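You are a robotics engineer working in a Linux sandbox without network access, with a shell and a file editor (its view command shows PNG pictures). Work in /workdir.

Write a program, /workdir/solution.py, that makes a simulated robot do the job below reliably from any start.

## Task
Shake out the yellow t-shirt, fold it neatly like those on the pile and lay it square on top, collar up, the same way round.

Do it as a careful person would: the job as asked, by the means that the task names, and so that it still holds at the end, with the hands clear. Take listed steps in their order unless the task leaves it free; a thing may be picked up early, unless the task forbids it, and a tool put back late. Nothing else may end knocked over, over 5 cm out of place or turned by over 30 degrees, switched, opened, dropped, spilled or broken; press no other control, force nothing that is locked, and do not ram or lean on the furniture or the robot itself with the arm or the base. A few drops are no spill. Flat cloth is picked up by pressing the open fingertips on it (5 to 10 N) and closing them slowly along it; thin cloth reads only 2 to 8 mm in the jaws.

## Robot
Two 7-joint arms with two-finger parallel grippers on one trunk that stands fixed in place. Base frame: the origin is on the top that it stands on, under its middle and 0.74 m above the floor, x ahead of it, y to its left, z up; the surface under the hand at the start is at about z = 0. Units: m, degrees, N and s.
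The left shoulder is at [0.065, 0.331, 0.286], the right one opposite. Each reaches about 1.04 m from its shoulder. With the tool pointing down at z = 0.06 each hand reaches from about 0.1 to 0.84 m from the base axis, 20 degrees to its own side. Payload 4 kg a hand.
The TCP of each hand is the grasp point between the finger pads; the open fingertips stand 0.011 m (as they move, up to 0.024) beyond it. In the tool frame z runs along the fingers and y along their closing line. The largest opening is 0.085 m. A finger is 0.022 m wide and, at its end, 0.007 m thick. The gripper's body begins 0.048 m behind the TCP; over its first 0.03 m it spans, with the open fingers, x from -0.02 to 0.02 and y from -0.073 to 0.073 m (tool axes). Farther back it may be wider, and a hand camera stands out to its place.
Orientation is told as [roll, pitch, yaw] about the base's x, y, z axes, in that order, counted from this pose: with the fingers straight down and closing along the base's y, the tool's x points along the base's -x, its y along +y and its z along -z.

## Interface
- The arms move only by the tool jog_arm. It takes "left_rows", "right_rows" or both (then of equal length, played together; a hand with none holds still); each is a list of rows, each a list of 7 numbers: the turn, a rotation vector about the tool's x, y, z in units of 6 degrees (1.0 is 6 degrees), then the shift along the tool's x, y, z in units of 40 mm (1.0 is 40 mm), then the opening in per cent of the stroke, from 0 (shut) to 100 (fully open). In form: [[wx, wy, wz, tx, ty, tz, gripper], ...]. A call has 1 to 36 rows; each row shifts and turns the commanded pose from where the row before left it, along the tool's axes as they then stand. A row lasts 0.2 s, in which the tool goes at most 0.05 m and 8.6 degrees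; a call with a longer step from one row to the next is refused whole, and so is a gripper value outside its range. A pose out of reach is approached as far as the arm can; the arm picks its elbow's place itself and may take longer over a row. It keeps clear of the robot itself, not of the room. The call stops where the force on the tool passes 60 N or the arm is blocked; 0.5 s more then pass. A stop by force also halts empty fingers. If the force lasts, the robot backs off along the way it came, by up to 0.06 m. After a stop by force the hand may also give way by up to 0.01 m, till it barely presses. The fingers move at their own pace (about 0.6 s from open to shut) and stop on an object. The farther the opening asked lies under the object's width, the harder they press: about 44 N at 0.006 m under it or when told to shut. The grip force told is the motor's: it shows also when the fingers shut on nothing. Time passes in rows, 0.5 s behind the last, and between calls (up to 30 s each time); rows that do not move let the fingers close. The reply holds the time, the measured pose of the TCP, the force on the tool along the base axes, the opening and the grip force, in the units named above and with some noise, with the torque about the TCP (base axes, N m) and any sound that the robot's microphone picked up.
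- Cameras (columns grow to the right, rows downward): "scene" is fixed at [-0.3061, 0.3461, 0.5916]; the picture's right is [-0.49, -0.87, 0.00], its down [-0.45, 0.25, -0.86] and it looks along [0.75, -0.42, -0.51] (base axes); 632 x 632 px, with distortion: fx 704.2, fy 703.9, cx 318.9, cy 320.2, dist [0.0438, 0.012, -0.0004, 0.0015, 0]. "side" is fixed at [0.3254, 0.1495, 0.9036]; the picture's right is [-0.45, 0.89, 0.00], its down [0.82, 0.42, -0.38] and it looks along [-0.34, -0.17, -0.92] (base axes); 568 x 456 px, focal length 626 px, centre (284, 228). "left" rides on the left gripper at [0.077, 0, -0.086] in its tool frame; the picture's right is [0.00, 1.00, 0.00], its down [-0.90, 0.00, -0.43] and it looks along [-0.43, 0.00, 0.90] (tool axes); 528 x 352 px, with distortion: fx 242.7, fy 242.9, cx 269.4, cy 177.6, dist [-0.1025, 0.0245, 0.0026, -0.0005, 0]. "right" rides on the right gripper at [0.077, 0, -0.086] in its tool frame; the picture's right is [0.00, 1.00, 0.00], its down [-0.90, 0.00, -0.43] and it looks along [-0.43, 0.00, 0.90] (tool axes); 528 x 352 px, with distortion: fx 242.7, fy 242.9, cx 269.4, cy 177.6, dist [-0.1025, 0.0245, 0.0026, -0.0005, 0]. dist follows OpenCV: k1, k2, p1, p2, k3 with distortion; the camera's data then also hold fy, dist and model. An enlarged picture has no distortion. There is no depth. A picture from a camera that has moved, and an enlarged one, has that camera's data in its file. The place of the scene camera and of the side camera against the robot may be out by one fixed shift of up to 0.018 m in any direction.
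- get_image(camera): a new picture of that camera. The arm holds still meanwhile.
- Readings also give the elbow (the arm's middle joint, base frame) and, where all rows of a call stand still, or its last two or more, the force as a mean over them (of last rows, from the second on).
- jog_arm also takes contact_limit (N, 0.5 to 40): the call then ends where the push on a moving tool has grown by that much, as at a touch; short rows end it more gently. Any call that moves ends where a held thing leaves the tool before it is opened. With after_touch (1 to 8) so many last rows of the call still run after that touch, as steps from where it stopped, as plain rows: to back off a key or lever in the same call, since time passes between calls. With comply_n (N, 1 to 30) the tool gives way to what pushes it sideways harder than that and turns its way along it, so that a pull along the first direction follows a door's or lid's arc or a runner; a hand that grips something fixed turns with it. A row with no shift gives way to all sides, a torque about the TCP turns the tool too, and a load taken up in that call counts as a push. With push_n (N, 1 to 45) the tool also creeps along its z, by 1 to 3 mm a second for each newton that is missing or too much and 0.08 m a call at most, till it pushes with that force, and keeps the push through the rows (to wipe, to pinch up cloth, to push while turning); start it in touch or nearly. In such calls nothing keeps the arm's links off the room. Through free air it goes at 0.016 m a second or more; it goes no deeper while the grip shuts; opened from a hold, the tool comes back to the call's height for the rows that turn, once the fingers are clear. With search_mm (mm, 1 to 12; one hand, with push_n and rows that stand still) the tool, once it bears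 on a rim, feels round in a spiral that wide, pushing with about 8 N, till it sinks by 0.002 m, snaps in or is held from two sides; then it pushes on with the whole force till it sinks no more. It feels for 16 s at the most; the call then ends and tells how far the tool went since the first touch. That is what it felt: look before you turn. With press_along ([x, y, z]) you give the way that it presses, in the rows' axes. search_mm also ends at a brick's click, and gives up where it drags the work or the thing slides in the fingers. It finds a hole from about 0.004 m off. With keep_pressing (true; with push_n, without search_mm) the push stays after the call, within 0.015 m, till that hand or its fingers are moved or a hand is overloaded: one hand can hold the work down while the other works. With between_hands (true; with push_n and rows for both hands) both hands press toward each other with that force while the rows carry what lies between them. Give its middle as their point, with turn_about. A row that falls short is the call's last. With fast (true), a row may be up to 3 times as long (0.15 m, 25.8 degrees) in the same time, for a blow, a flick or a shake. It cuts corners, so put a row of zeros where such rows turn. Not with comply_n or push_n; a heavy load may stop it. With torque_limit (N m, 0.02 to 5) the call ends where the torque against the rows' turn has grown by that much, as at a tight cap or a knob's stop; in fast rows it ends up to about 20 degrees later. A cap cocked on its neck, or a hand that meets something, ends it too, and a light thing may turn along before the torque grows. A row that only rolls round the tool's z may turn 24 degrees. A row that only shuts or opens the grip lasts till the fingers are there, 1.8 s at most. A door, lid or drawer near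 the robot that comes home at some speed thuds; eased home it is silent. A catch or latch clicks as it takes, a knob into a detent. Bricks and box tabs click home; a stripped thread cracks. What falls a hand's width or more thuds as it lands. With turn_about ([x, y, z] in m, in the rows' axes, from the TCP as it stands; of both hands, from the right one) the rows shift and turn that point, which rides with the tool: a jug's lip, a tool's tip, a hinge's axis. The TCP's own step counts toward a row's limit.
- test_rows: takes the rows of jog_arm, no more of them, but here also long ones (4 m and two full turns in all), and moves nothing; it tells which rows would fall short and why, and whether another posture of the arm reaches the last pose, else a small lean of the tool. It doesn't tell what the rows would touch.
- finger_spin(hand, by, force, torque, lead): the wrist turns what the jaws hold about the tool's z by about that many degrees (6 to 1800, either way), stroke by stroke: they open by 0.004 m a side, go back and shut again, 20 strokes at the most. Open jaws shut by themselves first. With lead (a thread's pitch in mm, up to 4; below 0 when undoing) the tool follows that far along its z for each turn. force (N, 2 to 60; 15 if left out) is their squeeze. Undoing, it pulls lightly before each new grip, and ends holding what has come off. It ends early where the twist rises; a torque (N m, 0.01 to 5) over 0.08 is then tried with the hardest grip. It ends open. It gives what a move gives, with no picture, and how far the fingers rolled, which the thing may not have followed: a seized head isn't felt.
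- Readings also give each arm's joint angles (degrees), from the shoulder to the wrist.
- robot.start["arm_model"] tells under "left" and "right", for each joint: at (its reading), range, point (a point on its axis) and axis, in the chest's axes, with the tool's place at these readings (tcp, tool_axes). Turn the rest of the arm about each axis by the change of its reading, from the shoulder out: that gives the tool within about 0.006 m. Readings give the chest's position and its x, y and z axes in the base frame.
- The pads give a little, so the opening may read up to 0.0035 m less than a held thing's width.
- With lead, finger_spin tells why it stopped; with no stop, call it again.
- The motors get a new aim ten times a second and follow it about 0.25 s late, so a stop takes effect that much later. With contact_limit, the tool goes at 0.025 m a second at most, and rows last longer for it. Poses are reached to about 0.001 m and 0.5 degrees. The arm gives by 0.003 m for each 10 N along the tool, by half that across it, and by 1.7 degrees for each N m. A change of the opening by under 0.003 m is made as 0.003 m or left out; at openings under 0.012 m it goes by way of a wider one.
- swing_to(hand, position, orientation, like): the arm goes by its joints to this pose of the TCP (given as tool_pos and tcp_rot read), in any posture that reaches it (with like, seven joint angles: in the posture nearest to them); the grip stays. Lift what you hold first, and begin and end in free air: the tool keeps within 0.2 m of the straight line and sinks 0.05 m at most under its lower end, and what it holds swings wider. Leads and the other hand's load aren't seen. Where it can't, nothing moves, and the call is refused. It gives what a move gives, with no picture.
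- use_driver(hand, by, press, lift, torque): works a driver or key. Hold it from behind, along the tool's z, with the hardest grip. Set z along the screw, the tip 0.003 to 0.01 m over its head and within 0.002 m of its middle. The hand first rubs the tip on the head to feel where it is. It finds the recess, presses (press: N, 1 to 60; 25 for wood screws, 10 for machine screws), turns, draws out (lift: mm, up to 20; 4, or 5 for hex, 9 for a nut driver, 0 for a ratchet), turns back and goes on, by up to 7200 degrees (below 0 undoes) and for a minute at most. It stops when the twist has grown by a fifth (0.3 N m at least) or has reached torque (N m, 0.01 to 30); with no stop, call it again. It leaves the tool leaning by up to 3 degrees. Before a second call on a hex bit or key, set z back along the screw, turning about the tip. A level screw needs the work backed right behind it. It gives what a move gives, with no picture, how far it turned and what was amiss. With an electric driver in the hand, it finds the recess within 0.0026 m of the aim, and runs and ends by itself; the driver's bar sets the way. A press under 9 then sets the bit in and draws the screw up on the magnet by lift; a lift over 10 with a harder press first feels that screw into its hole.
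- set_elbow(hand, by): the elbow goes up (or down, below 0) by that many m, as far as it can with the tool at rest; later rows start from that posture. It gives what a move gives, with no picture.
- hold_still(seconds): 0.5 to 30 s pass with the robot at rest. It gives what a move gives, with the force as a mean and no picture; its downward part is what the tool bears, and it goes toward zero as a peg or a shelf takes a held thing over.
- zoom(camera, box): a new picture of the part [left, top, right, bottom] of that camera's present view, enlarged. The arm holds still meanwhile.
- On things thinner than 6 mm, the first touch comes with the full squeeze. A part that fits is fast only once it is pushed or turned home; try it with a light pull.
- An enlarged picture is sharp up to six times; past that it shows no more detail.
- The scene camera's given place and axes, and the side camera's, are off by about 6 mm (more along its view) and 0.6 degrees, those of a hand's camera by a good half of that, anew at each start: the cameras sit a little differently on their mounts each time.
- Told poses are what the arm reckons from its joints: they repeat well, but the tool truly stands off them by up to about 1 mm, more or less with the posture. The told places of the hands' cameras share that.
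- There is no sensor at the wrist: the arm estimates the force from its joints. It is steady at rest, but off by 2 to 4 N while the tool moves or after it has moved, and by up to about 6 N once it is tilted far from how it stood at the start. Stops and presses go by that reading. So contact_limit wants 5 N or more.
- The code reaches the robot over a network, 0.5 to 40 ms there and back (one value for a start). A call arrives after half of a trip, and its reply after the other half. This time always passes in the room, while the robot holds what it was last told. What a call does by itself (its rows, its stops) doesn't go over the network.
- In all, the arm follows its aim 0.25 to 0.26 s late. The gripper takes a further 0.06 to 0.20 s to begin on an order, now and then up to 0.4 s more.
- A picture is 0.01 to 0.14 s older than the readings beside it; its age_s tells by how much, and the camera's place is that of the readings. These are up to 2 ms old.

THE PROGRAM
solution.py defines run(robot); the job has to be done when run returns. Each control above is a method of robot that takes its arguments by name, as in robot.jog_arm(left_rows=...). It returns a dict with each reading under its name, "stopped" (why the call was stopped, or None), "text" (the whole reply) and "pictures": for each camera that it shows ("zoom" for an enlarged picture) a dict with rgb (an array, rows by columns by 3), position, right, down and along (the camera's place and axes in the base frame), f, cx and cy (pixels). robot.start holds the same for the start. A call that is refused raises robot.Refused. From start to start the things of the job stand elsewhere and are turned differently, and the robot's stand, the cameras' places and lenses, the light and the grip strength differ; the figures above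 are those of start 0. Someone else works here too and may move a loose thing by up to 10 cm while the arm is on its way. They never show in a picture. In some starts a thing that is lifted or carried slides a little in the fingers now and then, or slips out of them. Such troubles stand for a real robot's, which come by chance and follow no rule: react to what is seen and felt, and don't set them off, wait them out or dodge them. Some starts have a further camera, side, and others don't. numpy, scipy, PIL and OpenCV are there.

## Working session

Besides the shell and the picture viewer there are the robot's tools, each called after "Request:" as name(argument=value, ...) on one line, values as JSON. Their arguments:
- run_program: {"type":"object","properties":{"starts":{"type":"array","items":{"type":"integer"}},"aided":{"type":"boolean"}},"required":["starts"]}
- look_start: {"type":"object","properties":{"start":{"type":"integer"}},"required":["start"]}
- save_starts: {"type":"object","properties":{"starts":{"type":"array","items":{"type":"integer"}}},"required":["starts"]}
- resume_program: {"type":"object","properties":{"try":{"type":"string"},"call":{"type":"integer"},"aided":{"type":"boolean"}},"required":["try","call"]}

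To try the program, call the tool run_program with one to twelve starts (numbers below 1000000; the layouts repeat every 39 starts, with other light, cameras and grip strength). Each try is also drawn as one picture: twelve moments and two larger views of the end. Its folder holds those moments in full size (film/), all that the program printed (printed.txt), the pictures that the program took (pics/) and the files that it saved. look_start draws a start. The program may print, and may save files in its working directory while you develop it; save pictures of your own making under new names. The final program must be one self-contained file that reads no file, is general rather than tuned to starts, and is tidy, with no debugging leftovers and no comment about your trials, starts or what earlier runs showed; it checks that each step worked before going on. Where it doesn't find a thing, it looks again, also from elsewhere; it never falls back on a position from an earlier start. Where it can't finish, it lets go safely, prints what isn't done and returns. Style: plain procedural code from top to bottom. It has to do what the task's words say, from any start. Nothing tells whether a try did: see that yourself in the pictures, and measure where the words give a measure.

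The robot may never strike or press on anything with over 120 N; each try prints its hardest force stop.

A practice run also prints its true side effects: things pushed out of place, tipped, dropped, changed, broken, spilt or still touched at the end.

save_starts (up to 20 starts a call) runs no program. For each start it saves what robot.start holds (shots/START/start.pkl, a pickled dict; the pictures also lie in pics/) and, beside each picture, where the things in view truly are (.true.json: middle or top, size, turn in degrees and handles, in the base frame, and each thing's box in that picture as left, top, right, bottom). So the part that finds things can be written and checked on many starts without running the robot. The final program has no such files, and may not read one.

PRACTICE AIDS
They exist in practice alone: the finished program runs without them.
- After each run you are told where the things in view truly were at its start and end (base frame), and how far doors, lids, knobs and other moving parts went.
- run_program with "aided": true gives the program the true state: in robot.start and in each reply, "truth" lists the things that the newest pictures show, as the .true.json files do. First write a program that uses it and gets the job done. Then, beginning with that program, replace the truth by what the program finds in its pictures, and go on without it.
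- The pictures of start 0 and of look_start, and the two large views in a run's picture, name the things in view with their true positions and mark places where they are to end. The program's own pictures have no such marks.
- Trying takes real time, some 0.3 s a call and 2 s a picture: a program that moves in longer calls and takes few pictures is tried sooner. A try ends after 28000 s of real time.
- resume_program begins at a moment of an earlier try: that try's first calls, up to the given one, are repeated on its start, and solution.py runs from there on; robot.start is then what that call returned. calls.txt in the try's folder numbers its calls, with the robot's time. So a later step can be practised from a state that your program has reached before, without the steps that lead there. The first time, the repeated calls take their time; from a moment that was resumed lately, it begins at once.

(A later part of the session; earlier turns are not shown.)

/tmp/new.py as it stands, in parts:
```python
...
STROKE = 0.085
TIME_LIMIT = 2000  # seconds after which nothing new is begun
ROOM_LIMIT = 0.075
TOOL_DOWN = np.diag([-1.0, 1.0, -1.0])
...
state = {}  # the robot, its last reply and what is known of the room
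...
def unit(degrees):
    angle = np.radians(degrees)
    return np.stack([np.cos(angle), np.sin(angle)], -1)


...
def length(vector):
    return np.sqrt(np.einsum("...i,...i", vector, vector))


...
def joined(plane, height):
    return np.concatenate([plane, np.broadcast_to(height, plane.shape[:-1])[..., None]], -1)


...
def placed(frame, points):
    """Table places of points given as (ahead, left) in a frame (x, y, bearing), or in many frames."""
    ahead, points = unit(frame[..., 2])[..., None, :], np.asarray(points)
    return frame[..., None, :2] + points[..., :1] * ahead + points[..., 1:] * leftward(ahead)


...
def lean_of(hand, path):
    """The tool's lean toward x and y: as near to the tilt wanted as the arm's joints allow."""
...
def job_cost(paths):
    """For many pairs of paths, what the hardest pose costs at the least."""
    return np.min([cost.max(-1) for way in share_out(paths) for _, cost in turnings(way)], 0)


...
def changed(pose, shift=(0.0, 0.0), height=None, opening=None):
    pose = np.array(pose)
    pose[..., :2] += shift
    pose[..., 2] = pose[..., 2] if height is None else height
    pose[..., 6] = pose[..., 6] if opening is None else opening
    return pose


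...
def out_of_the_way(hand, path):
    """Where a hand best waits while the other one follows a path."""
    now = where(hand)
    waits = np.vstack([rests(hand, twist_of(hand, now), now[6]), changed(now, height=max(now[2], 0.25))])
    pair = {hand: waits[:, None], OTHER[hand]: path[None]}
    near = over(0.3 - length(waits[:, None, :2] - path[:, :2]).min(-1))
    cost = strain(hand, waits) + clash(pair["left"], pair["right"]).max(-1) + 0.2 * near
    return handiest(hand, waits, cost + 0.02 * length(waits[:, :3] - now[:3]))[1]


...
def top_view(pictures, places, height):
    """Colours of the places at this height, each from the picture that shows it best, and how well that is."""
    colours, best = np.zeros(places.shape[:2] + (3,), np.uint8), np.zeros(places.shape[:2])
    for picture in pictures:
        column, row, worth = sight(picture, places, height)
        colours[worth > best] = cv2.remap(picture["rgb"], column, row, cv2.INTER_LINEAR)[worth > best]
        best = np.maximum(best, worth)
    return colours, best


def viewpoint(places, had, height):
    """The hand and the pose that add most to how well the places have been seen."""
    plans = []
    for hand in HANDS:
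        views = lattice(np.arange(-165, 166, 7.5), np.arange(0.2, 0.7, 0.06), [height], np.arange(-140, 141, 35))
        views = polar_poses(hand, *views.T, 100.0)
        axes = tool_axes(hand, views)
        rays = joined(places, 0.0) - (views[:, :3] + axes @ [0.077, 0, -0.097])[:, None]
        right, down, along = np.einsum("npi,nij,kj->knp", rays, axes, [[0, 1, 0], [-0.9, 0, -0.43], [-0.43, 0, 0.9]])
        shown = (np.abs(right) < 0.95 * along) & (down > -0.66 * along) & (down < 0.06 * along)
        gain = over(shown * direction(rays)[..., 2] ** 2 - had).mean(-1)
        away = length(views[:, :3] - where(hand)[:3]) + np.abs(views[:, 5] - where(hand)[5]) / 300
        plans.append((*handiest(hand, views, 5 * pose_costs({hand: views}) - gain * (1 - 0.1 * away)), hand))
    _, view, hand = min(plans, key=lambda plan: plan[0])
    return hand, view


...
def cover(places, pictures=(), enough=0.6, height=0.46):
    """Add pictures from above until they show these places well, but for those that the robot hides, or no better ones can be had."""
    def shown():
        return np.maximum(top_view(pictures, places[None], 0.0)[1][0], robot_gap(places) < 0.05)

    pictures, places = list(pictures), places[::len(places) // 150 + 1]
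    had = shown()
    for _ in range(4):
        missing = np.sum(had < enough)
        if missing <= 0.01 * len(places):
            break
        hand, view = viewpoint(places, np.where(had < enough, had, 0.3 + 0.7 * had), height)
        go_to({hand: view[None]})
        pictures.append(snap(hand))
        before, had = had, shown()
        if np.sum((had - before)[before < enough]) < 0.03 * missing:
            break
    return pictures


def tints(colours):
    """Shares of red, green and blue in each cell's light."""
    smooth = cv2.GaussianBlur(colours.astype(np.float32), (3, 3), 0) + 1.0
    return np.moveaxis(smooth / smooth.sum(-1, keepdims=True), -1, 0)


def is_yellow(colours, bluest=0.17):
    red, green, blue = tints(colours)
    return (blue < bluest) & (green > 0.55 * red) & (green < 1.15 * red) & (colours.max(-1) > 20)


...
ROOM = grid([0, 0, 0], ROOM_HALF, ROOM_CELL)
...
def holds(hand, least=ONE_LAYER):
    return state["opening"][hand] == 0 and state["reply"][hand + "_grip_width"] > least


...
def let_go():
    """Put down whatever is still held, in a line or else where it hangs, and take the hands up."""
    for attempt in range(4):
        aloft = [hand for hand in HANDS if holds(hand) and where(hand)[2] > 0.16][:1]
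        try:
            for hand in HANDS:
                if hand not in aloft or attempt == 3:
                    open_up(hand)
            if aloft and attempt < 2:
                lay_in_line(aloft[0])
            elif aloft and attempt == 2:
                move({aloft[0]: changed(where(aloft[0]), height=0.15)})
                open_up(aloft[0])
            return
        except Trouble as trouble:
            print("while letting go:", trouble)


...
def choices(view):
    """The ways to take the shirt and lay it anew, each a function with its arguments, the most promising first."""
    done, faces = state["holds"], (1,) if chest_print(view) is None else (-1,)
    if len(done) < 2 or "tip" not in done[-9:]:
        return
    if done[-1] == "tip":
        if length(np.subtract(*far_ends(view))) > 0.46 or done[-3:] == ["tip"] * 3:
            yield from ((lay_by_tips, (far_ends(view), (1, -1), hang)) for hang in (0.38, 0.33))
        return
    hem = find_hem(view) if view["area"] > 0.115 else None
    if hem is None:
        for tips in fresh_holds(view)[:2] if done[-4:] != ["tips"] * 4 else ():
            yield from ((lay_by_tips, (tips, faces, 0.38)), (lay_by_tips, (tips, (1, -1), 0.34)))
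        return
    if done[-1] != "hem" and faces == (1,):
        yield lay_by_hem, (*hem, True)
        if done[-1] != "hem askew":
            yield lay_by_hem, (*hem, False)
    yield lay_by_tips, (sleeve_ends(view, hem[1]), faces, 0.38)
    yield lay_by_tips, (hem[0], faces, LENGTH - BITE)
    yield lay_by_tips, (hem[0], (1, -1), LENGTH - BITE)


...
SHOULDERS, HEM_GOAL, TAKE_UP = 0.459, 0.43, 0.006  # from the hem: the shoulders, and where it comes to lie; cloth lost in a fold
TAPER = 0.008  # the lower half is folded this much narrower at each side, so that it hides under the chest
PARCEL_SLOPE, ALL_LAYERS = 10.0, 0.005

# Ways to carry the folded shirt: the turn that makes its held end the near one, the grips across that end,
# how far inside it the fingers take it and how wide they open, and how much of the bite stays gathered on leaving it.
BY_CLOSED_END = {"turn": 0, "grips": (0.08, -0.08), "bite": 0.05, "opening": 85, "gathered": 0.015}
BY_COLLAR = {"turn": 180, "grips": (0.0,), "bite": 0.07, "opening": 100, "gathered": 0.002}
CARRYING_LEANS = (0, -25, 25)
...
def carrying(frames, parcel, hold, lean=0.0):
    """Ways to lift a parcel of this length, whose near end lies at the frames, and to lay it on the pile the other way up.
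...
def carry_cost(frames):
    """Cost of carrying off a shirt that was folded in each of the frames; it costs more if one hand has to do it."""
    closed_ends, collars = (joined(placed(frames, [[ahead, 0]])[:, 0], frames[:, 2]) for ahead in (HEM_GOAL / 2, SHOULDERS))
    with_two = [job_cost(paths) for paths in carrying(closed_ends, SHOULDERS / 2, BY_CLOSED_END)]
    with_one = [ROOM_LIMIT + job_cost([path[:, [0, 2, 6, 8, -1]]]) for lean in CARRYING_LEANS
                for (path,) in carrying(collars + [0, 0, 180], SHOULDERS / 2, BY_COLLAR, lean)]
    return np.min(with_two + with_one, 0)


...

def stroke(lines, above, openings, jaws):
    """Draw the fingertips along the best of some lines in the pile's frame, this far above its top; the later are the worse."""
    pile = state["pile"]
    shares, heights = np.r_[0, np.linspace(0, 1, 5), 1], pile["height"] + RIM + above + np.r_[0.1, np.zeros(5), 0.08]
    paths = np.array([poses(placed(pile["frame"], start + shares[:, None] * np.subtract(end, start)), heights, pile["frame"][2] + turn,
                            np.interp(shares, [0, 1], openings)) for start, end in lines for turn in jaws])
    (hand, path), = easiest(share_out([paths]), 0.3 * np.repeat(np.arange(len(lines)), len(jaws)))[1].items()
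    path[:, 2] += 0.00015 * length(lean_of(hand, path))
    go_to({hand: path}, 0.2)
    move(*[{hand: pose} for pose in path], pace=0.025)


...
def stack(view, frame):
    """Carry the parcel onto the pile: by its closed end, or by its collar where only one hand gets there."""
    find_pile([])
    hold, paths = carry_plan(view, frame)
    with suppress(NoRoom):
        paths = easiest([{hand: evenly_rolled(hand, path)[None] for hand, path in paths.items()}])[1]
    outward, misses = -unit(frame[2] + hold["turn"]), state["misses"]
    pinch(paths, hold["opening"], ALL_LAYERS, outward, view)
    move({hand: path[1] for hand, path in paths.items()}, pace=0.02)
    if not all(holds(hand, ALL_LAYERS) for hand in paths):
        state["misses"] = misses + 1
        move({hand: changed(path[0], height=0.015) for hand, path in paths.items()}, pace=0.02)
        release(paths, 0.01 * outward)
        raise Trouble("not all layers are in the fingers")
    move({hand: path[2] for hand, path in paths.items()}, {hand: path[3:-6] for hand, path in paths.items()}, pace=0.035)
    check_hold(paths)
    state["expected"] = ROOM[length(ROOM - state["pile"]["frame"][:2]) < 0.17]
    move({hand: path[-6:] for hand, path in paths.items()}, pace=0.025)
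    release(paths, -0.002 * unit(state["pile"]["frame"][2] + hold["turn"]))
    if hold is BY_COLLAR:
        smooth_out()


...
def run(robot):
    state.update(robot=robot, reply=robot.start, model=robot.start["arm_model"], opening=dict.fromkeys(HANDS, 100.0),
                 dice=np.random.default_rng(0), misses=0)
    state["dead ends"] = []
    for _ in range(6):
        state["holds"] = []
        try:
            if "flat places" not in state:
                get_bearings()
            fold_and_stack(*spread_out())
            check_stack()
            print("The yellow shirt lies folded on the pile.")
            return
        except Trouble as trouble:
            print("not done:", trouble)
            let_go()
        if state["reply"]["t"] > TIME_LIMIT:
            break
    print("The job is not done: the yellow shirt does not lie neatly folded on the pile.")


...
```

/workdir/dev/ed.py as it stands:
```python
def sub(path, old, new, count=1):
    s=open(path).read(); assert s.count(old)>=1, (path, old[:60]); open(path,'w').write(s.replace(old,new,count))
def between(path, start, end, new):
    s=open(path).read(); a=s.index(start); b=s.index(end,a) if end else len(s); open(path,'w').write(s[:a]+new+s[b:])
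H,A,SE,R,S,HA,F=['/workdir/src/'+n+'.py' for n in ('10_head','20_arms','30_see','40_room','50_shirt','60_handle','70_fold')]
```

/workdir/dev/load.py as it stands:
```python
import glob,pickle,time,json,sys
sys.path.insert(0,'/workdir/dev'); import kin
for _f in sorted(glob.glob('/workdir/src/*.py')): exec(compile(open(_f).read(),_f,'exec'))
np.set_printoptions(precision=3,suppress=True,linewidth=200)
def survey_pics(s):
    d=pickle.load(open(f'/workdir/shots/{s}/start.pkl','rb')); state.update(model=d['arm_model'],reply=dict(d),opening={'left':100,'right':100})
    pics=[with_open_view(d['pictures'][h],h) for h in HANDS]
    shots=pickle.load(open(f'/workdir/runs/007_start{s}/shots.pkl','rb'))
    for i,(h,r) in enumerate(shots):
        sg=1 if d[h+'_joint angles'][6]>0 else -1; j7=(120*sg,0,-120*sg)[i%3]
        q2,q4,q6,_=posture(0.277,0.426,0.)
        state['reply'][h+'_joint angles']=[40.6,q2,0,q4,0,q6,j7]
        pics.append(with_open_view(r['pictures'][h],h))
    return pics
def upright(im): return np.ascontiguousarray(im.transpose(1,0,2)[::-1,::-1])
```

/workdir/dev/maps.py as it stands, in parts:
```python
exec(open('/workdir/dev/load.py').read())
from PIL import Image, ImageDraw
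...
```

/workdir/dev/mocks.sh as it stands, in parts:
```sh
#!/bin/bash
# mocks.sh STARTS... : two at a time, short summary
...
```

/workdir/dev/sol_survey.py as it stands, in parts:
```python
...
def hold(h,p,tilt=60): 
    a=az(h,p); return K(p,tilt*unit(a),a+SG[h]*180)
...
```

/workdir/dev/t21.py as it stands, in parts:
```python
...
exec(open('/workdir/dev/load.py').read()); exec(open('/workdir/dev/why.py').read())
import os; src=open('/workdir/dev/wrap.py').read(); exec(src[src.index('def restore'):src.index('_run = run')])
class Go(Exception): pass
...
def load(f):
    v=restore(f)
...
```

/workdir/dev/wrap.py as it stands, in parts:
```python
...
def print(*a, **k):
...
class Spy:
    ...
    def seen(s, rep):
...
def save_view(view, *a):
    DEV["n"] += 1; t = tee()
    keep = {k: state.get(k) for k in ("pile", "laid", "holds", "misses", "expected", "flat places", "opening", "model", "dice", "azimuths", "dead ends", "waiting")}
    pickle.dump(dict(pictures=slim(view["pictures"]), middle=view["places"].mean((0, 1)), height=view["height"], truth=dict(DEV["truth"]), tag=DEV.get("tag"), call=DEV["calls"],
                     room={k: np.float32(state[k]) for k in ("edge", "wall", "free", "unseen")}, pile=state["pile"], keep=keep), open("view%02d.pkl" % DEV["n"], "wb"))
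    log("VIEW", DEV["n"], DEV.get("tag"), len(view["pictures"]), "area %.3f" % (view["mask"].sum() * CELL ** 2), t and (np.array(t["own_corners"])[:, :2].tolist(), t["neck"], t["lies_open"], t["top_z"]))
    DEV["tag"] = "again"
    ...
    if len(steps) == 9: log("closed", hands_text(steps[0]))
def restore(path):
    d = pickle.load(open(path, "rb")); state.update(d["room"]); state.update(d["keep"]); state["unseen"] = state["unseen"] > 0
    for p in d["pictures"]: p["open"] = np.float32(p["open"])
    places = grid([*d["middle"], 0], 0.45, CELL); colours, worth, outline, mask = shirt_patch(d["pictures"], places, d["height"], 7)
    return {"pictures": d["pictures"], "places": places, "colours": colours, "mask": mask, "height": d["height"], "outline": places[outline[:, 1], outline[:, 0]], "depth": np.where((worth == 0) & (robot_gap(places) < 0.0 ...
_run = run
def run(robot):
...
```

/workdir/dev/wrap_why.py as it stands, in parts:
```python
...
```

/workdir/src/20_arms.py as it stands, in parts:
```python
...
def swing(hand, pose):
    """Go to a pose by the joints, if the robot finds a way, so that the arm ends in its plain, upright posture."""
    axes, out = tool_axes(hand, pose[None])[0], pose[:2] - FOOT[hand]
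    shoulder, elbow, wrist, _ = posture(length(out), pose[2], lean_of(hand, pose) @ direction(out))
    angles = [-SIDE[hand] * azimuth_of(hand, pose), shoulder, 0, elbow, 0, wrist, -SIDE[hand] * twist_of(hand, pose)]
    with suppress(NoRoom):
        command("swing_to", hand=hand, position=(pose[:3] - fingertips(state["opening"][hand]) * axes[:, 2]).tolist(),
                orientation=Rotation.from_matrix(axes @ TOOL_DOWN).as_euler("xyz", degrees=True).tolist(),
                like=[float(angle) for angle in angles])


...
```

```bash
cd /workdir; awk 'NR>=182 && NR<=212' runs/033_start222/calls.txt | tr '\n' ';'; cat > /tmp/v.py <<'EOF'
exec(open('/workdir/dev/load.py').read())
import os; src=open('/workdir/dev/wrap.py').read(); exec(src[src.index('def restore'):src.index('_run = run')])
v=restore('/workdir/runs/033_start222/view09.pkl')
ims=[]
for p in v['pictures']:
    c,w=top_view([p],v['places'],0.004); m=(v['depth']>0.02)&(w>0.1)
    r,g,b=tints(c)
    print(np.round(p['position'],2), m.sum(), [np.percentile(x[m],[5,50,95]).round(3).tolist() for x in (r,g,b)] if m.any() else '', is_yellow(c)[m].mean() if m.any() else '')
    ims.append(cv2.resize(p['rgb'],(396,264)))
cv2.imwrite('/workdir/v/a.png',np.hstack(ims)[...,::-1])
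EOF
python3 /tmp/v.py
```

```text
182 551.9 s jog_arm;183 556.3 s jog_arm;184 556.4 s get_image;185 557.8 s jog_arm;186 557.8 s get_image;187 559.3 s jog_arm;188 559.4 s get_image;189 560.9 s jog_arm;190 560.9 s get_image;191 562.4 s jog_arm;192 562.4 s get_image;193 563.9 s jog_arm;194 563.9 s get_image;195 565.5 s jog_arm;196 567.3 s jog_arm;197 569.1 s jog_arm;198 569.2 s get_image;199 572.0 s jog_arm;200 572.0 s get_image;201 575.4 s jog_arm;202 576.8 s swing_to;203 576.8 s get_image;204 580.6 s jog_arm;205 583.1 s swing_to;206 586.2 s jog_arm;207 587.7 s swing_to;208 587.7 s get_image;209 592.9 s jog_arm;210 597.8 s jog_arm;211 597.8 s get_image;212 608.9 s jog_arm;[ 0.41 -0.12  0.56] 0  
[ 0.26 -0.14  0.56] 19030 [[0.476, 0.482, 0.489], [0.364, 0.368, 0.37], [0.144, 0.149, 0.158]] 0.9875459800315292
[0.57 0.   0.57] 30426 [[0.484, 0.487, 0.495], [0.366, 0.37, 0.371], [0.137, 0.143, 0.147]] 1.0
[-0.39  0.12  0.56] 538 [[0.457, 0.489, 0.563], [0.359, 0.364, 0.373], [0.066, 0.146, 0.183]] 0.8531598513011153
[0.25 0.2  0.56] 20339 [[0.48, 0.484, 0.494], [0.364, 0.368, 0.37], [0.141, 0.148, 0.153]] 0.9945425045479129
```

View /workdir/v/a.png

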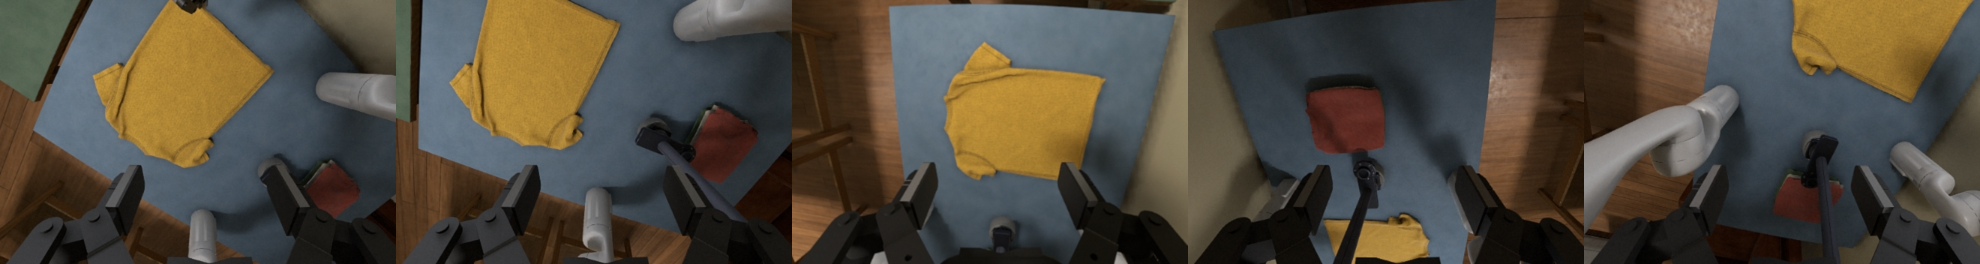

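```bash
cd /workdir; cat dev/tops.py; cat dev/t25.py | head -30; grep -c "NO ROOM carry_plan" runs/032_start179/log.txt; grep -H "VIEW.* stack " runs/02[4-9]*/log.txt runs/03*/log.txt | awk '{print $1, $NF}' | sed 's/runs.//;s/.log.txt://;s/_start/_/' | tr -d ')' | sort -k2 | tr '\n' ';'
```

```text
# all top views of the stacked shirt of some runs in the true pile frame: python3 dev/tops.py out run_dirs...
import sys,glob,pickle,os
sys.argv, args = sys.argv[:1], sys.argv[1:]
exec(open('/workdir/dev/views.py').read().split('if __name__')[0])
tiles=[]
for r in args[1:]:
    for f in sorted(glob.glob(r+'/view*.pkl')):
        d=load_view(f)
        if d['height']<0.04: continue
        t=d['truth'].get('folded red t-shirt'); fr=np.r_[t['centre'][:2],t['yaw']+90] if t else d['pile']['frame']
        pl=np.ascontiguousarray(grid([*fr[:2],fr[2]-90],0.16,0.001)[::-1]); im=np.ascontiguousarray(top_view(d['pictures'],pl,0.072)[0])
        im=cv2.convertScaleAbs(im,alpha=190/np.percentile(im.max(-1),95))
        cv2.rectangle(im,(160-107,160-122),(160+107,160+122),(255,255,255),1); cv2.putText(im,r.split('/')[-1].replace('start','')+' v'+f[-6:-4],(4,16),0,0.55,(255,255,255),2); tiles.append(im)
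n=min(6,len(tiles))
while len(tiles)%n: tiles.append(tiles[0]*0)
cv2.imwrite(args[0],np.vstack([np.hstack(tiles[i:i+n]) for i in range(0,len(tiles),n)])[...,::-1])
import sys,glob
args=sys.argv[1:]; sys.argv=sys.argv[:1]
exec(open('/workdir/dev/views.py').read().split('if __name__')[0])
E={}
for r in args:
    for f in sorted(glob.glob(r+'/view*.pkl')):
        d=load_view(f)
        if d['height']<0.04: continue
        t=d['truth']['yellow t-shirt']; p=d['truth']['folded red t-shirt']; c=local(np.r_[p['centre'][:2],p['yaw']+90],np.array(t['corners'])[:,:2]); s=np.sort(c,0)
        true=1000*(np.array([s[:2].mean(0),s[2:].mean(0)])-[[-0.122,-0.1075],[0.122,0.1075]]).ravel()
        state.update(d['room']); fr=d['pile']['frame']; places=grid([*d['middle'],0],0.45,CELL); row=[]
        for dh in (0,0.01,0.02):
            colours,w,o,mask=shirt_patch(d['pictures'],places,d['height']+dh,7)
            view=dict(outline=places[o[:,1],o[:,0]]); off=1000*(sides_of(view,fr)-[[-0.5],[0.5]]*d['pile']['size']).ravel()
            if t['lies_open']>0.28: E.setdefault(dh,[]).append(off-true)
        print(f[5:17],true.round())
for dh,e in E.items(): print(dh,np.mean(e,0).round(1),np.std(e,0).round(1),np.abs(e-np.mean(e,0)).max(0).round())
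0
032_175 0.094;032_166 0.095;033_202 0.095;033_231 0.095;031_124 0.097;031_134 0.098;033_213 0.098;032_158 0.102;032_179 0.102;032_161 0.103;031_135 0.104;031_153 0.105;031_140 0.106;032_165 0.106;032_186 0.106;032_164 0.109;033_216 0.117;032_183 0.125;033_204 0.151;
```

```bash
cd /workdir; python3 dev/tops.py v/c.png runs/032_start175 runs/032_start166 runs/031_start124 runs/031_start134 runs/032_start158 runs/032_start179 runs/032_start161 runs/031_start135 runs/031_start153 runs/031_start140 runs/032_start165 runs/032_start186 runs/032_start164 runs/033_start216 runs/032_start183 runs/033_start204; awk '/DONE fold_hem/{f=1} f' runs/032_start179/log.txt | grep -E "VIEW|pile|sides|closed|release|plan" | cut -c1-220; python3 dev/t23.py runs/033_start218/view13.pkl 0.4 0 0 2>&1 | tail -5; cat dev/t23.py
```

```text
  440 2345 #165 VIEW 11 fold_hem 1 area 0.050 ([[0.685, -0.067], [0.685, 0.011], [0.653, 0.003], [0.588, -0.049]], [0.715, -0.025, 0.002], 0.29, 0.041)
  452 2361 #172 pile {'frame': array([ 0.923,  0.046, 90.   ]), 'size': array([0.24 , 0.208]), 'height': np.float64(0.06279663231531954)} {'centre': [0.92, 0.047, 0.052], 'yaw': 0.0}
  452 2361 #172 sides [ 0.212 -0.104  0.448  0.105] size [0.236 0.209]
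  452 2363 #172 plan carry_plan [0.02 0.   0.   0.01 0.01 0.01 0.01 0.01 0.01 0.01 0.01 0.01 0.01]
  452 2364 #172 plan carry_plan [0.03 0.01 0.01 0.01 0.01 0.01 0.01 0.01 0.01 0.01 0.01 0.01 0.01]
  464 2401 #177 closed l[  0.527   0.058   0.006 268.589] F[-5.0, -2.6, 9.5] w8.1/28 e0.02 r[  0.522  -0.095   0.011 -91.421] F[-3.4, -1.0, 14.9] w8.9/41 e0.15
  478 2633 #183 release l[  1.008  -0.034   0.088 180.083] F[-2.5, 4.6, 3.5] w7.0/25 e0.05 r[   0.842   -0.033    0.091 -179.783] F[4.9, -1.1, 0.4] w7.8/37 e0.03
  486 2678 #187 VIEW 12 stack 1 area 0.054 ([[0.875, 0.122], [1.053, 0.07], [0.961, 0.106], [0.9, 0.049]], [0.936, 0.169, 0.063], 0.32, 0.102)
  486 2678 #187 sides [-0.13  -0.125  0.12   0.099] size [0.25  0.224]
  486 2678 #187 PRINT The yellow shirt lies folded on the pile.
[[   0.29   -0.16    0.      9.36   -3.71  -90.  ]
 [   0.83    0.22    0.32   53.57   37.38 -180.  ]
 [   0.83    0.11    0.24   37.65   19.03 -180.  ]
 [   0.83   -0.04    0.09   31.32   16.57 -180.  ]]
0.02
# replay the carry plan: python3 dev/t23.py view.pkl x y turn
import sys; sys.argv, args = sys.argv[:1], sys.argv[1:]
exec(open('/workdir/dev/t21.py').read().split("if __name__")[0])
easiest=_e
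v=load(args[0]); frame=np.array(args[1:4],float); t=time.time()
try: hold,paths=carry_plan(v,frame)
except NoRoom: print('no room'); sys.exit()
for h,p in paths.items():
    print(h,'%.0f s'%(time.time()-t)); print(np.c_[p[:,:3],lean_of(h,p),p[:,5]][[0,-7,-5,-1]].round(2))
print(pose_costs({h:resampled(p,np.arange(8*len(p)-7)/8) for h,p in paths.items()}).max().round(2))
```

View /workdir/v/c.png

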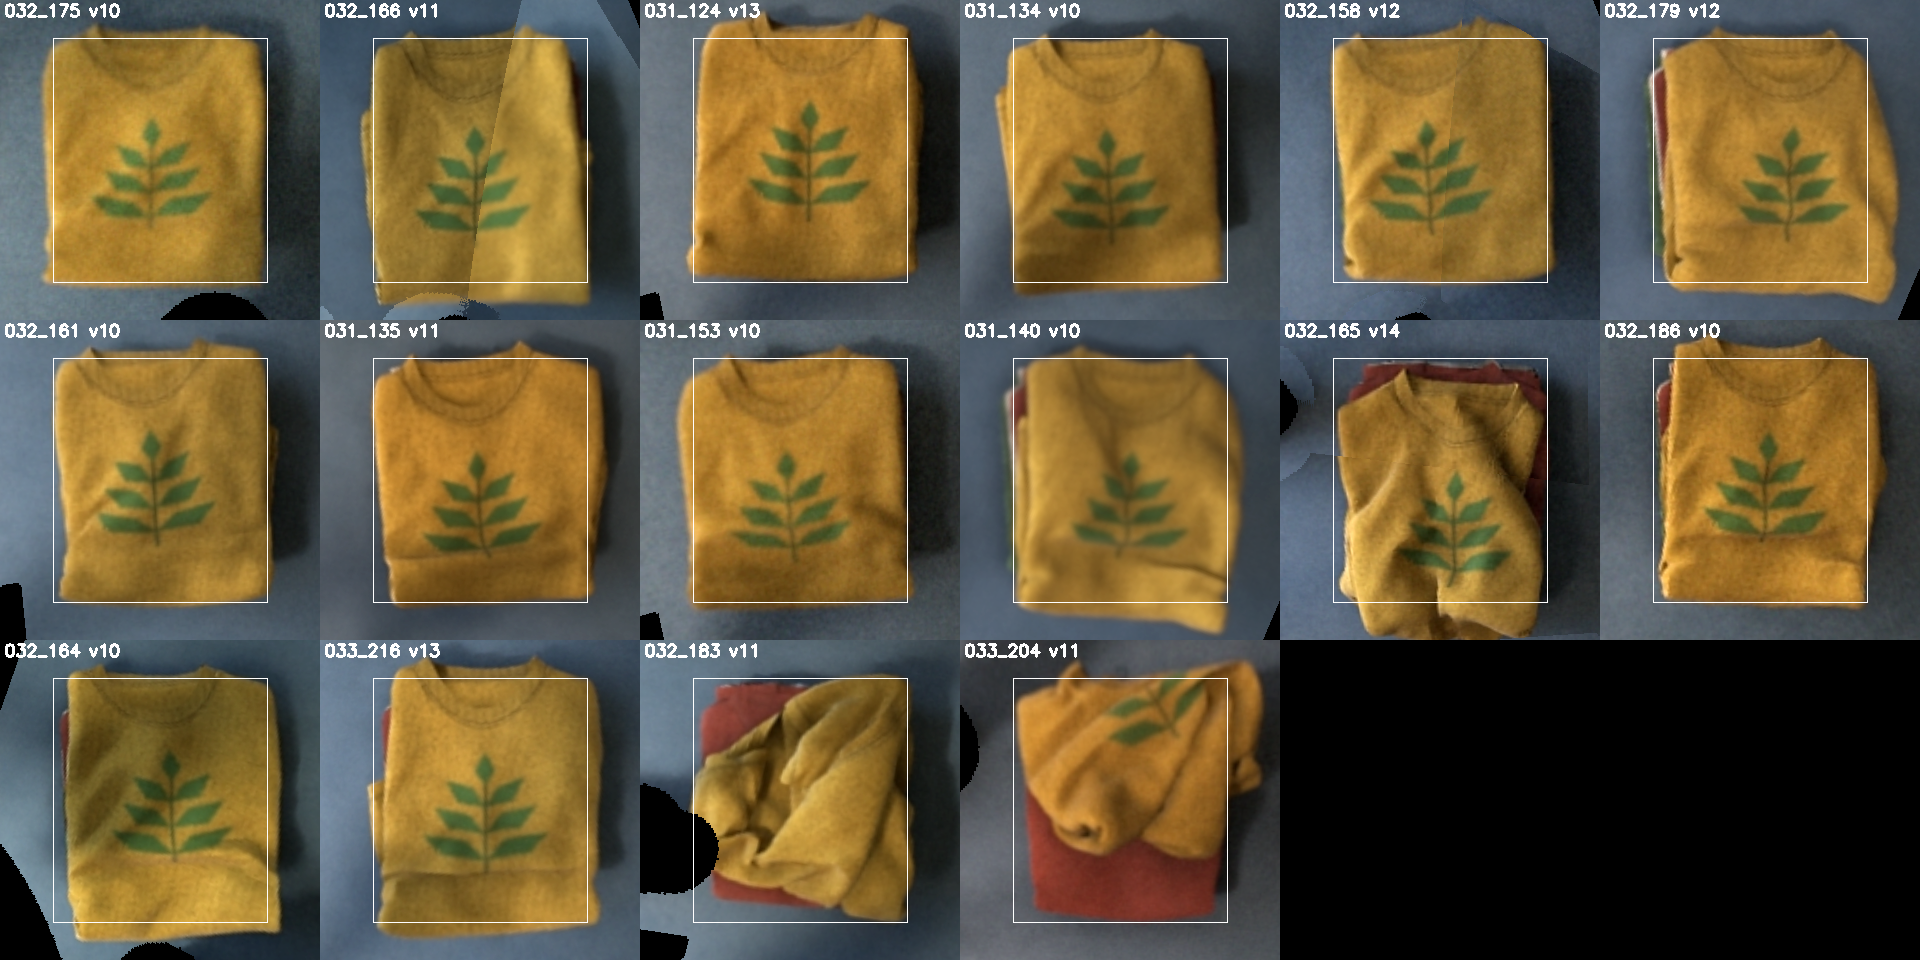

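```bash
cd /workdir; cat dev/judge.py | head -30; for d in runs/02[5-9]_* runs/03*; do s=${d##*start}; grep -q "lies folded" $d/log.txt 2>/dev/null && echo L$((s%39)) $(python3 dev/judge.py $d 2>/dev/null); done | sort -V; cat dev/t16.py
```

```text
# true bounding corners of the stacked shirt in the true pile frame
import sys,glob,pickle,numpy as np
np.set_printoptions(precision=0,suppress=True,linewidth=200)
for r in sys.argv[1:]:
    fs=sorted(glob.glob(r+'/view*.pkl'))
    if not fs: continue
    d=pickle.load(open(fs[-1],'rb')); t=d['truth'].get('yellow t-shirt'); p=d['truth'].get('folded red t-shirt')
    if not t or t['centre'][2]<0.06: continue
    fr=np.r_[p['centre'][:2],p['yaw']+90] if p else d['pile']['frame']; a=np.radians(fr[2]); M=np.array([[np.cos(a),np.sin(a)],[-np.sin(a),np.cos(a)]])
    L=lambda q:(np.array(q)[...,:2]-fr[:2])@M.T*1000
    c=L(t['corners']); c=c[np.argsort(np.arctan2(c[:,1],c[:,0]))]
    print(r[5:],'corners-err',(c-np.sign(c)*[122,107.5]).ravel(),'centre',L(t['centre']),'neck',L(t['neck']),t['neck'][2],'top',t['top_z'],'my pile',L(d['pile']['frame']),d['pile']['size']*1000)
L2 032_start158 corners-err [ 10. 3. 5. 17. -12. -1. 4. -18.] centre [-9. -3.] neck [124. 24.] 0.056 top 0.102 my pile [ 6. -10.] [230. 206.]
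L5 032_start161 corners-err [ 7. 1. 7. 13. -6. -4. 7. -11.] centre [-12. -4.] neck [129. 20.] 0.05 top 0.103 my pile [ 3. -7.] [229. 206.]
L7 031_start124 corners-err [ 13. -4. 3. 5. 8. -14. 9. -4.] centre [-6. -5.] neck [132. -8.] 0.041 top 0.097 my pile [ 2. -5.] [233. 211.]
L7 033_start202 corners-err [ 7. -5. 3. 4. -8. -6. 15. -10.] centre [-4. -8.] neck [130. 0.] 0.051 top 0.095 my pile [ 9. -2.] [232. 209.]
L10 032_start166 corners-err [-16. -4. -2. 24. -16. -10. -19. -14.] centre [-29. -2.] neck [119. 7.] 0.064 top 0.095 my pile [-1. 1.] [232. 212.]
L17 031_start134 corners-err [ 14. 5. -5. 23. -10. 1. -0. -8.] centre [-11. 6.] neck [122. 18.] 0.059 top 0.098 my pile [2. 1.] [225. 204.]
L18 031_start135 corners-err [ 10. -4. -12. -13. -21. -2. -2. -23.] centre [-16. -9.] neck [121. 13.] 0.064 top 0.104 my pile [ 3. -3.] [234. 208.]
L18 033_start213 corners-err [-10. 8. -37. -22. -20. -30. -2. -12.] centre [-25. -14.] neck [106. -16.] 0.064 top 0.098 my pile [-5. -6.] [234. 210.]
L21 033_start216 corners-err [ 5. 1. -2. -5. 10. -23. 5. -12.] centre [-15. -6.] neck [132. 1.] 0.045 top 0.117 my pile [ 3. -3.] [229. 206.]
L23 031_start140 corners-err [-24. 23. -35. -18. -9. -19. -1. -9.] centre [-26. -9.] neck [119. -21.] 0.064 top 0.106 my pile [3. 4.] [232. 202.]
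L23 032_start179 corners-err [-13. 4. -16. 2. -17. -13. 3. -15.] centre [-19. -16.] neck [123. -16.] 0.063 top 0.102 my pile [ 0. -3.] [240. 208.]
L30 032_start186 corners-err [ 2. 14. -10. -10. 9. -22. 6. -11.] centre [-13. -6.] neck [130. -8.] 0.049 top 0.106 my pile [ 4. -2.] [230. 206.]
L36 031_start153 corners-err [ 7. -4. -7. 21. -29. 11. -2. -6.] centre [-18. 5.] neck [115. 18.] 0.064 top 0.105 my pile [ 0. -4.] [231. 208.]
L36 033_start231 corners-err [ -4. 1. -21. 5. -7. -4. 2. 2.] centre [-18. 1.] neck [121. 1.] 0.062 top 0.095 my pile [-1. -1.] [229. 208.]
# best flat places on true layouts with the cost of every step
exec(open('/workdir/dev/t3.py').read().split("if __name__")[0]); exec(open('/workdir/dev/why.py').read())
LAY.update({22:(0.297,-0.42,0),9:(-0.16,-0.5,-45),23:(0.97,0.047,90),30:(0.82,0.047,90)})
state['holds']=[]; state['dead ends']=[]; state['dice']=np.random.default_rng(0); np.set_printoptions(precision=3)
def worst(ways):
    global ROOM_LIMIT
    try: p=easiest(ways)[1]; ok='ok '
    except NoRoom:
        ROOM_LIMIT,k=9,ROOM_LIMIT; p=easiest(ways)[1]; ROOM_LIMIT=k; ok='NO '
    c=pose_costs({h:resampled(q,np.arange(2*len(q)-1)/2) for h,q in p.items()}); ok+="%.3f@%.1f "%(c.max(),c.argmax()/2)
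    return ok+' '.join(w for w in why(p).split() if '=' in w)
def steps(f):
    grips=[(placed(f,[[BITE,sd]])[0],f[2]) for sd in (0.15,-0.15)]
    print('     lay',worst([{h:p[:,3:] for h,p in laying(f[None],*grips[::o],o,0.3,LENGTH-BITE,EDGE_SLOPE).items()} for o in (1,-1)]))
    for fold,lay in [(side_fold([[0.022, sd * HALF_WIDTH], [0.35,0.22*sd]], sd,BITE,t),0.014) for sd in (1,-1) for t in (0,90)]+[(hem_fold(0,-0.1,0.1),0.022)]:
        print('     fold',worst(share_out(folding(f[None],*fold,lay))))
    print('     carry',worst(sum(map(share_out,carrying(np.r_[placed(f,[[0.215,0]])[0],f[2]][None],0.24,BY_CLOSED_END)),[])))
if __name__=='__main__':
  for s in map(int,sys.argv[1:]):
    true_room(LAY[s]); state['pile']['size']=np.array([0.232,0.208]); t=time.time(); frames,cost=flat_places(); print(s,'%.0f s'%(time.time()-t))
    way=frames[:,2]%360//30; best=sorted([np.flatnonzero(way==w)[cost[way==w].argmin()] for w in set(way)],key=lambda n:cost[n])[:2]
    for n in best:
        f=frames[n]; print('  frame',f,'%.2f'%cost[n],'cramped %.3f'%cramped(placed(f,BODY)).max()); steps(f)
```

```bash
cd /workdir; cat > /tmp/v.py <<'EOF'
import sys; sys.argv=sys.argv[:1]
exec(open('/workdir/dev/t21.py').read().split("if __name__")[0])
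easiest=_e
for f in ['033_start218/view10.pkl','033_start213/view07.pkl','033_start198/view09.pkl','033_start204/view06.pkl','033_start222/view09.pkl','032_start186/view06.pkl']:
    v=load('/workdir/runs/'+f); frames,cost=state['flat places']
    ce=joined(placed(frames,[[HEM_GOAL/2,0]])[:,0],frames[:,2])
    two=np.min([job_cost(p) for p in carrying(ce,SHOULDERS/2,BY_CLOSED_END)],0); cc=carry_cost(frames)
    way=frames[:,2]%360//30; best=sorted([np.flatnonzero(way==w)[cost[way==w].argmin()] for w in set(way)],key=lambda n:cost[n])[:8]
    print(f,'laid',state['laid'].round(2))
    for n in best:
        ok=''
        if two[n]<0.4 and '218' in f:
            try: easiest(sum(map(share_out,carrying(ce[n:n+1],0.24,BY_CLOSED_END)),[])); ok='OK'
            except NoRoom: ok='no'
        print('   ',frames[n].round(2),'cost %.2f two %.3f carry %.3f'%(cost[n],two[n],cc[n]),ok)
EOF
python3 /tmp/v.py
```

```text
033_start218/view10.pkl laid [   0.65    0.1  -149.86]
    [ 0.23 -0.02  0.84] cost 2.60 two 0.156 carry 0.081 OK
    [ 0.21 -0.01 -2.53] cost 2.60 two 0.156 carry 0.081 OK
    [  0.24   0.17 -43.88] cost 2.65 two 0.156 carry 0.080 OK
    [  0.62  -0.09 152.82] cost 2.67 two 0.280 carry 0.081 no
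    [  0.49   0.25 -87.47] cost 2.67 two 0.156 carry 0.080 OK
    [  0.61  -0.11 149.15] cost 2.67 two 0.280 carry 0.081 no
    [   0.45    0.22 -101.27] cost 2.70 two 0.156 carry 0.080 OK
    [   0.64    0.1  -147.06] cost 2.77 two 0.280 carry 0.081 no
033_start213/view07.pkl laid [  0.41   0.25 -92.79]
    [  0.41   0.25 -92.79] cost 0.58 two 0.024 carry 0.024 
    [  0.4    0.24 -89.69] cost 0.77 two 0.024 carry 0.024 
    [ 0.12 -0.   -7.77] cost 2.47 two 0.073 carry 0.073 
    [ 0.13 -0.02  3.21] cost 2.84 two 0.073 carry 0.073 
    [  0.46  -0.19 100.82] cost 3.45 two 0.175 carry 0.084 
    [  0.49  -0.23 122.45] cost 4.97 two 0.175 carry 0.081 
    [  0.17   0.24 -58.38] cost 5.31 two 0.073 carry 0.073 
    [ 0.33 -0.25 89.92] cost 6.19 two 0.175 carry 0.081 
033_start198/view09.pkl laid [   0.46    0.32 -130.35]
    [   0.46    0.32 -130.35] cost 3.28 two 0.701 carry 0.082 
    [   0.39    0.34 -118.45] cost 3.36 two 0.701 carry 0.081 
    [ 0.11  0.04 29.93] cost 4.66 two 0.590 carry 0.084 
    [ 0.19  0.03 48.3 ] cost 8.67 two 0.590 carry 0.200 
    [ 0.26 -0.01 63.62] cost 8.76 two 0.590 carry 0.200 
    [   0.56    0.25 -163.85] cost 9.90 two 0.678 carry 0.081 
    [  0.46   0.02 113.17] cost 10.44 two 0.590 carry 0.112 
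    [  0.49   0.06 121.91] cost 13.55 two 0.590 carry 0.115 
033_start204/view06.pkl laid [  0.19   0.24 -55.1 ]
    [  0.19   0.24 -54.25] cost 2.95 two 0.826 carry 0.080 
    [ 0.19 -0.24 54.06] cost 3.20 two 0.701 carry 0.081 
    [   0.52    0.12 -143.49] cost 3.45 two 0.826 carry 0.095 
    [  0.2    0.24 -60.96] cost 3.75 two 0.770 carry 0.080 
    [ 0.18 -0.24 60.43] cost 4.39 two 0.701 carry 0.084 
    [   0.55    0.01 -173.9 ] cost 5.07 two 0.826 carry 0.120 
    [  0.52  -0.12 142.91] cost 6.97 two 0.639 carry 0.166 
    [   0.54   -0.01 -184.39] cost 7.68 two 0.826 carry 0.166 
033_start222/view09.pkl laid [ 0.41 -0.26 88.5 ]
    [   0.6     0.11 -150.37] cost 8.58 two 0.581 carry 0.199 
    [   0.6     0.11 -149.89] cost 8.58 two 0.581 carry 0.199 
    [ 0.15 -0.01 10.38] cost 8.60 two 0.529 carry 0.199 
    [  0.46  -0.22 102.5 ] cost 8.60 two 0.529 carry 0.199 
    [ 0.24 -0.21 50.34] cost 8.61 two 0.529 carry 0.199 
    [ 0.16  0.02 -4.79] cost 8.61 two 0.569 carry 0.199 
    [ 0.41 -0.25 86.25] cost 8.61 two 0.529 carry 0.199 
    [   0.49    0.22 -103.36] cost 8.64 two 0.678 carry 0.199 
032_start186/view06.pkl laid [  0.47   0.25 -88.93]
    [  0.47   0.22 -99.94] cost 0.79 two 0.042 carry 0.042 
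    [  0.47   0.25 -88.93] cost 0.80 two 0.042 carry 0.042 
    [ 0.22 -0.01 -0.86] cost 2.35 two 0.186 carry 0.081 
    [ 0.22 -0.01  1.56] cost 2.36 two 0.186 carry 0.081 
    [  0.55  -0.17 140.05] cost 2.38 two 0.206 carry 0.081 
    [ 0.45 -0.21 99.55] cost 2.43 two 0.256 carry 0.084 
    [  0.22   0.22 -52.01] cost 2.51 two 0.156 carry 0.080 
    [  0.57  -0.06 150.4 ] cost 2.60 two 0.205 carry 0.096 
```

```bash
cd /workdir; cat > /tmp/e.py <<'EOF'
exec(open('/workdir/dev/ed.py').read())
sub(H, '''TIME_LIMIT = 2000  # seconds after which nothing new is begun
''', '''LAST_START, TIME_LIMIT = 1100, 1500  # seconds after which the job is not begun anew, and after which spreading is given up
''')
sub(F, '''        if state["reply"]["t"] > TIME_LIMIT:
''', '''        if state["reply"]["t"] > LAST_START:
''')
sub(SE, '''def viewpoint(places, had, height):
    """The hand and the pose that add most to how well the places have been seen."""
''', '''def viewpoint(places, had, height, pictures):
    """The hand and the pose that add most to how well the places have been seen, away from where the pictures were taken."""
''')
sub(SE, '''        rays = joined(places, 0.0) - (views[:, :3] + axes @ [0.077, 0, -0.097])[:, None]
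''', '''        cameras = views[:, :3] + axes @ [0.077, 0, -0.097]
        rays = joined(places, 0.0) - cameras[:, None]
''')
sub(SE, '''        away = length(views''', '''        for picture in pictures:
            gain[length(cameras - picture["position"]) < 0.07] /= 2
        away = length(views''')
sub(SE, '''0.3 + 0.7 * had), height)''', '''0.3 + 0.7 * had), height, pictures)''')
sub(A, '''.max(-1) + 0.2 * near''', '''.max(-1) + 0.4 * near''')
sub(F, '''    with_two = [job_cost(paths) for paths in carrying(closed_ends, SHOULDERS / 2, BY_CLOSED_END)]
    with_one = [ROOM_LIMIT + job_cost([path[:, [0, 2, 6, 8, -1]]]) for lean in CARRYING_LEANS
                for (path,) in carrying(collars + [0, 0, 180], SHOULDERS / 2, BY_COLLAR, lean)]
    return np.min(with_two + with_one, 0)
''', '''    with_two = np.min([job_cost(paths) for paths in carrying(closed_ends, SHOULDERS / 2, BY_CLOSED_END)], 0)
    with_one = np.min([job_cost([path[:, [0, 2, 6, 8, -1]]]) for lean in CARRYING_LEANS
                       for (path,) in carrying(collars + [0, 0, 180], SHOULDERS / 2, BY_COLLAR, lean)], 0)
    return np.minimum(with_two, with_one + ROOM_LIMIT + np.minimum(with_two, 0.3) / 4)
''')
sub(F, '''PARCEL_SLOPE, ALL_LAYERS = 10.0, 0.005
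''', '''PARCEL_SLOPE = 10.0
''')
sub(F, '''# Ways to carry the folded shirt: the turn that makes its held end the near one, the grips across that end,
# how far inside it the fingers take it and how wide they open, and how much of the bite stays gathered on leaving it.
''', '''# Ways to carry the folded shirt: the turn that makes its held end the near one, the grips across that end, how far inside
# it the fingers take it and how wide they open, the least that they read on it, and how much of the bite stays gathered.
''')
sub(F, '''"opening": 85, "gathered"''', '''"opening": 85, "layers": 0.005, "gathered"''')
sub(F, '''"opening": 100, "gathered"''', '''"opening": 100, "layers": 0.004, "gathered"''')
sub(F, '''hold["opening"], ALL_LAYERS,''', '''hold["opening"], hold["layers"],''')
sub(F, '''holds(hand, ALL_LAYERS)''', '''holds(hand, hold["layers"])''')
sub(F, '''def stroke(lines''', '''def held_back(paths):
    """Cloth hangs out a little to the side that the fingers lean to, so over the pile the hands keep back by as much."""
    middle = np.mean([lean_of(hand, path[-7:]) for hand, path in paths.items()], 0)
    across = unit(state["pile"]["frame"][2] + 90)
    return {hand: np.vstack([path[:-7], changed(path[-7:], -0.0003 * np.outer(middle @ across, across))]) for hand, path in paths.items()}


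def stroke(lines''')
sub(F, '''    outward, misses = -unit(frame[2] + hold["turn"]), state["misses"]
''', '''    paths, outward, misses = held_back(paths), -unit(frame[2] + hold["turn"]), state["misses"]
''')
sub(HA, '''        if done[-1] != "hem askew":
''', '''        if done[-1] != "hem askew" and len(state["dead ends"]) > 1:
''')
EOF
python3 /tmp/e.py; grep -n "TIME_LIMIT\|LAST_START\|ALL_LAYERS" src/*.py; grep -n "viewpoint" src/*.py dev/wrap*.py; cat src/*.py dev/wrap.py dev/wrap_why.py > /tmp/new.py; time dev/mocks.sh 23 18; grep -h "placed\|MOCK" /tmp/mock_23.txt /tmp/mock_18.txt | cut -c1-200
```

```text
src/10_head.py:25:LAST_START, TIME_LIMIT = 1100, 1500  # seconds after which the job is not begun anew, and after which spreading is given up
src/60_handle.py:287:    while state["reply"]["t"] < TIME_LIMIT and failures < 10:
src/70_fold.py:291:        if state["reply"]["t"] > LAST_START:
src/30_see.py:74:def viewpoint(places, had, height, pictures):
src/30_see.py:111:        hand, view = viewpoint(places, np.where(had < enough, had, 0.3 + 0.7 * had), height, pictures)
23 LLTTHssh(c)KPRINTnotLLLTTTTT! 0 sim time 561 holding 263 real 178
18 LLTTHsshK. 0 sim time 344 holding 112 real 93
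placed 1 hands [[0.117, -0.087], [-0.123, -0.087], [-0.123, 0.113], [0.117, 0.113]]
placed 2 hands [[-0.123, 0.105], [0.117, 0.105], [0.117, -0.095], [-0.123, -0.095]]
real	2m58.553s
user	4m25.330s
sys	0m5.985s
```

```bash
cd /workdir; grep -E "WHY|PRINT|DONE lay_by_hem|fit|sides|pile " /tmp/mock_start23/log.txt | cut -c1-260 | head -24; sed -i "s/for f in \[.*\]:/for f in ['033_start218\/view10.pkl']:/; s/frames,cost=state\['flat places'\]/frames,cost=flat_places()/" /tmp/v.py; python3 /tmp/v.py
```

```text
   51   11 #26 pile {'frame': array([ 0.971,  0.047, 90.   ]), 'size': array([0.226, 0.202]), 'height': np.float64(0.055000000000000014)} {}
   63   13 #34 pile {'frame': array([ 0.974,  0.047, 90.   ]), 'size': array([0.23 , 0.206]), 'height': np.float64(0.04750635320019806)} {}
  204   87 #104 DONE lay_by_hem
  213   89 #110 fit [[0, -1], [1, 1]] [ 0.236 -0.023  1.483] 0.009
  232   94 #123 fit [[0, -1], [1, 1]] [ 0.237 -0.047 -3.437] 0.050
  232   94 #123 fit [[0.0, -1.0], [1.0, 0.099]] [ 0.236 -0.02   0.943] 0.018
  248   96 #132 fit [[0.0, -1.0], [1.0, 0.099]] [0.23  0.009 0.943] 0.046
  248   96 #132 fit [[0.0, -0.099], [1.0, 0.099]] [ 0.233 -0.026  2.423] 0.017
  269   98 #141 fit [[0.0, -0.099], [1.0, 0.099]] [ 0.35  -0.019  0.823] 0.123
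  269   98 #141 fit [[0.215, -0.099], [1.0, 0.099]] [ 0.242 -0.025  1.863] 0.025
  280  100 #147 pile {'frame': array([ 0.974,  0.047, 90.   ]), 'size': array([0.226, 0.206]), 'height': np.float64(0.04750635320019806)} {}
  280  100 #147 sides [ 0.216 -0.102  0.459  0.101] size [0.243 0.203]
  280  105 #147 WHY carry_plan l.lim[24]=0.25 l@[0.51 0.06] r@[ 0.51 -0.1 ] clash[22]=0.05 leans [array([10., -7.]), array([10.,  7.])] want [array([ 10.,  -7., 272.]), array([ 10.,   7., -88.])]
  280  105 #147 sides [-0.459 -0.101 -0.216  0.102] size [0.243 0.203]
  341  110 #168 sides [-0.123 -0.085  0.119  0.117] size [0.242 0.202]
  341  110 #168 PRINT not done: the shirt does not lie square on the pile
033_start218/view10.pkl laid [   0.65    0.1  -149.86]
    [ 0.23 -0.02  2.23] cost 4.55 two 0.156 carry 0.120 OK
    [ 0.24 -0.02 -0.39] cost 4.55 two 0.156 carry 0.120 OK
    [  0.24   0.13 -37.65] cost 4.59 two 0.156 carry 0.119 OK
    [  0.47   0.24 -88.86] cost 4.62 two 0.156 carry 0.119 OK
    [   0.46    0.22 -102.72] cost 4.65 two 0.156 carry 0.119 OK
    [ 0.27 -0.08 30.67] cost 4.82 two 0.156 carry 0.123 OK
    [ 0.33 -0.24 60.02] cost 5.87 two 0.187 carry 0.128 no
    [  0.62  -0.1  150.58] cost 6.16 two 0.280 carry 0.151 no
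```

```bash
cd /workdir; cat > /tmp/e.py <<'EOF'
exec(open('/workdir/dev/ed.py').read())
sub(F, '''        except Trouble as trouble:
            print("not done:", trouble)
''', '''        except (Trouble, ValueError, IndexError) as trouble:  # the latter two where a picture shows nothing to measure
            print("not done:", trouble)
''')
EOF
python3 /tmp/e.py; cat src/*.py dev/wrap.py dev/wrap_why.py > /tmp/new.py; dev/mocks.sh 1 9; cp -r src old/src_034; cat src/*.py > solution.py; python3 -m pyflakes solution.py 2>&1 | head; python3 -c "
import ast;ast.parse(open('/workdir/solution.py').read())
import random; r=random.SystemRandom(); s=[r.randrange(1000,1000000) for _ in range(12)]; print(s,[x%39 for x in s])"; wc solution.py
```

```text
1 LLTTHsshK. 0 sim time 304 holding 111 real 90
9 LLTTHssh(c)K. 0 sim time 400 holding 128 real 99
python3.13: No module named pyflakes
[458804, 390129, 296403, 244533, 308368, 373358, 55744, 434444, 396219, 974953, 17043, 407178] [8, 12, 3, 3, 34, 11, 13, 23, 18, 31, 0, 18]
 1651 11038 83938 solution.py
```

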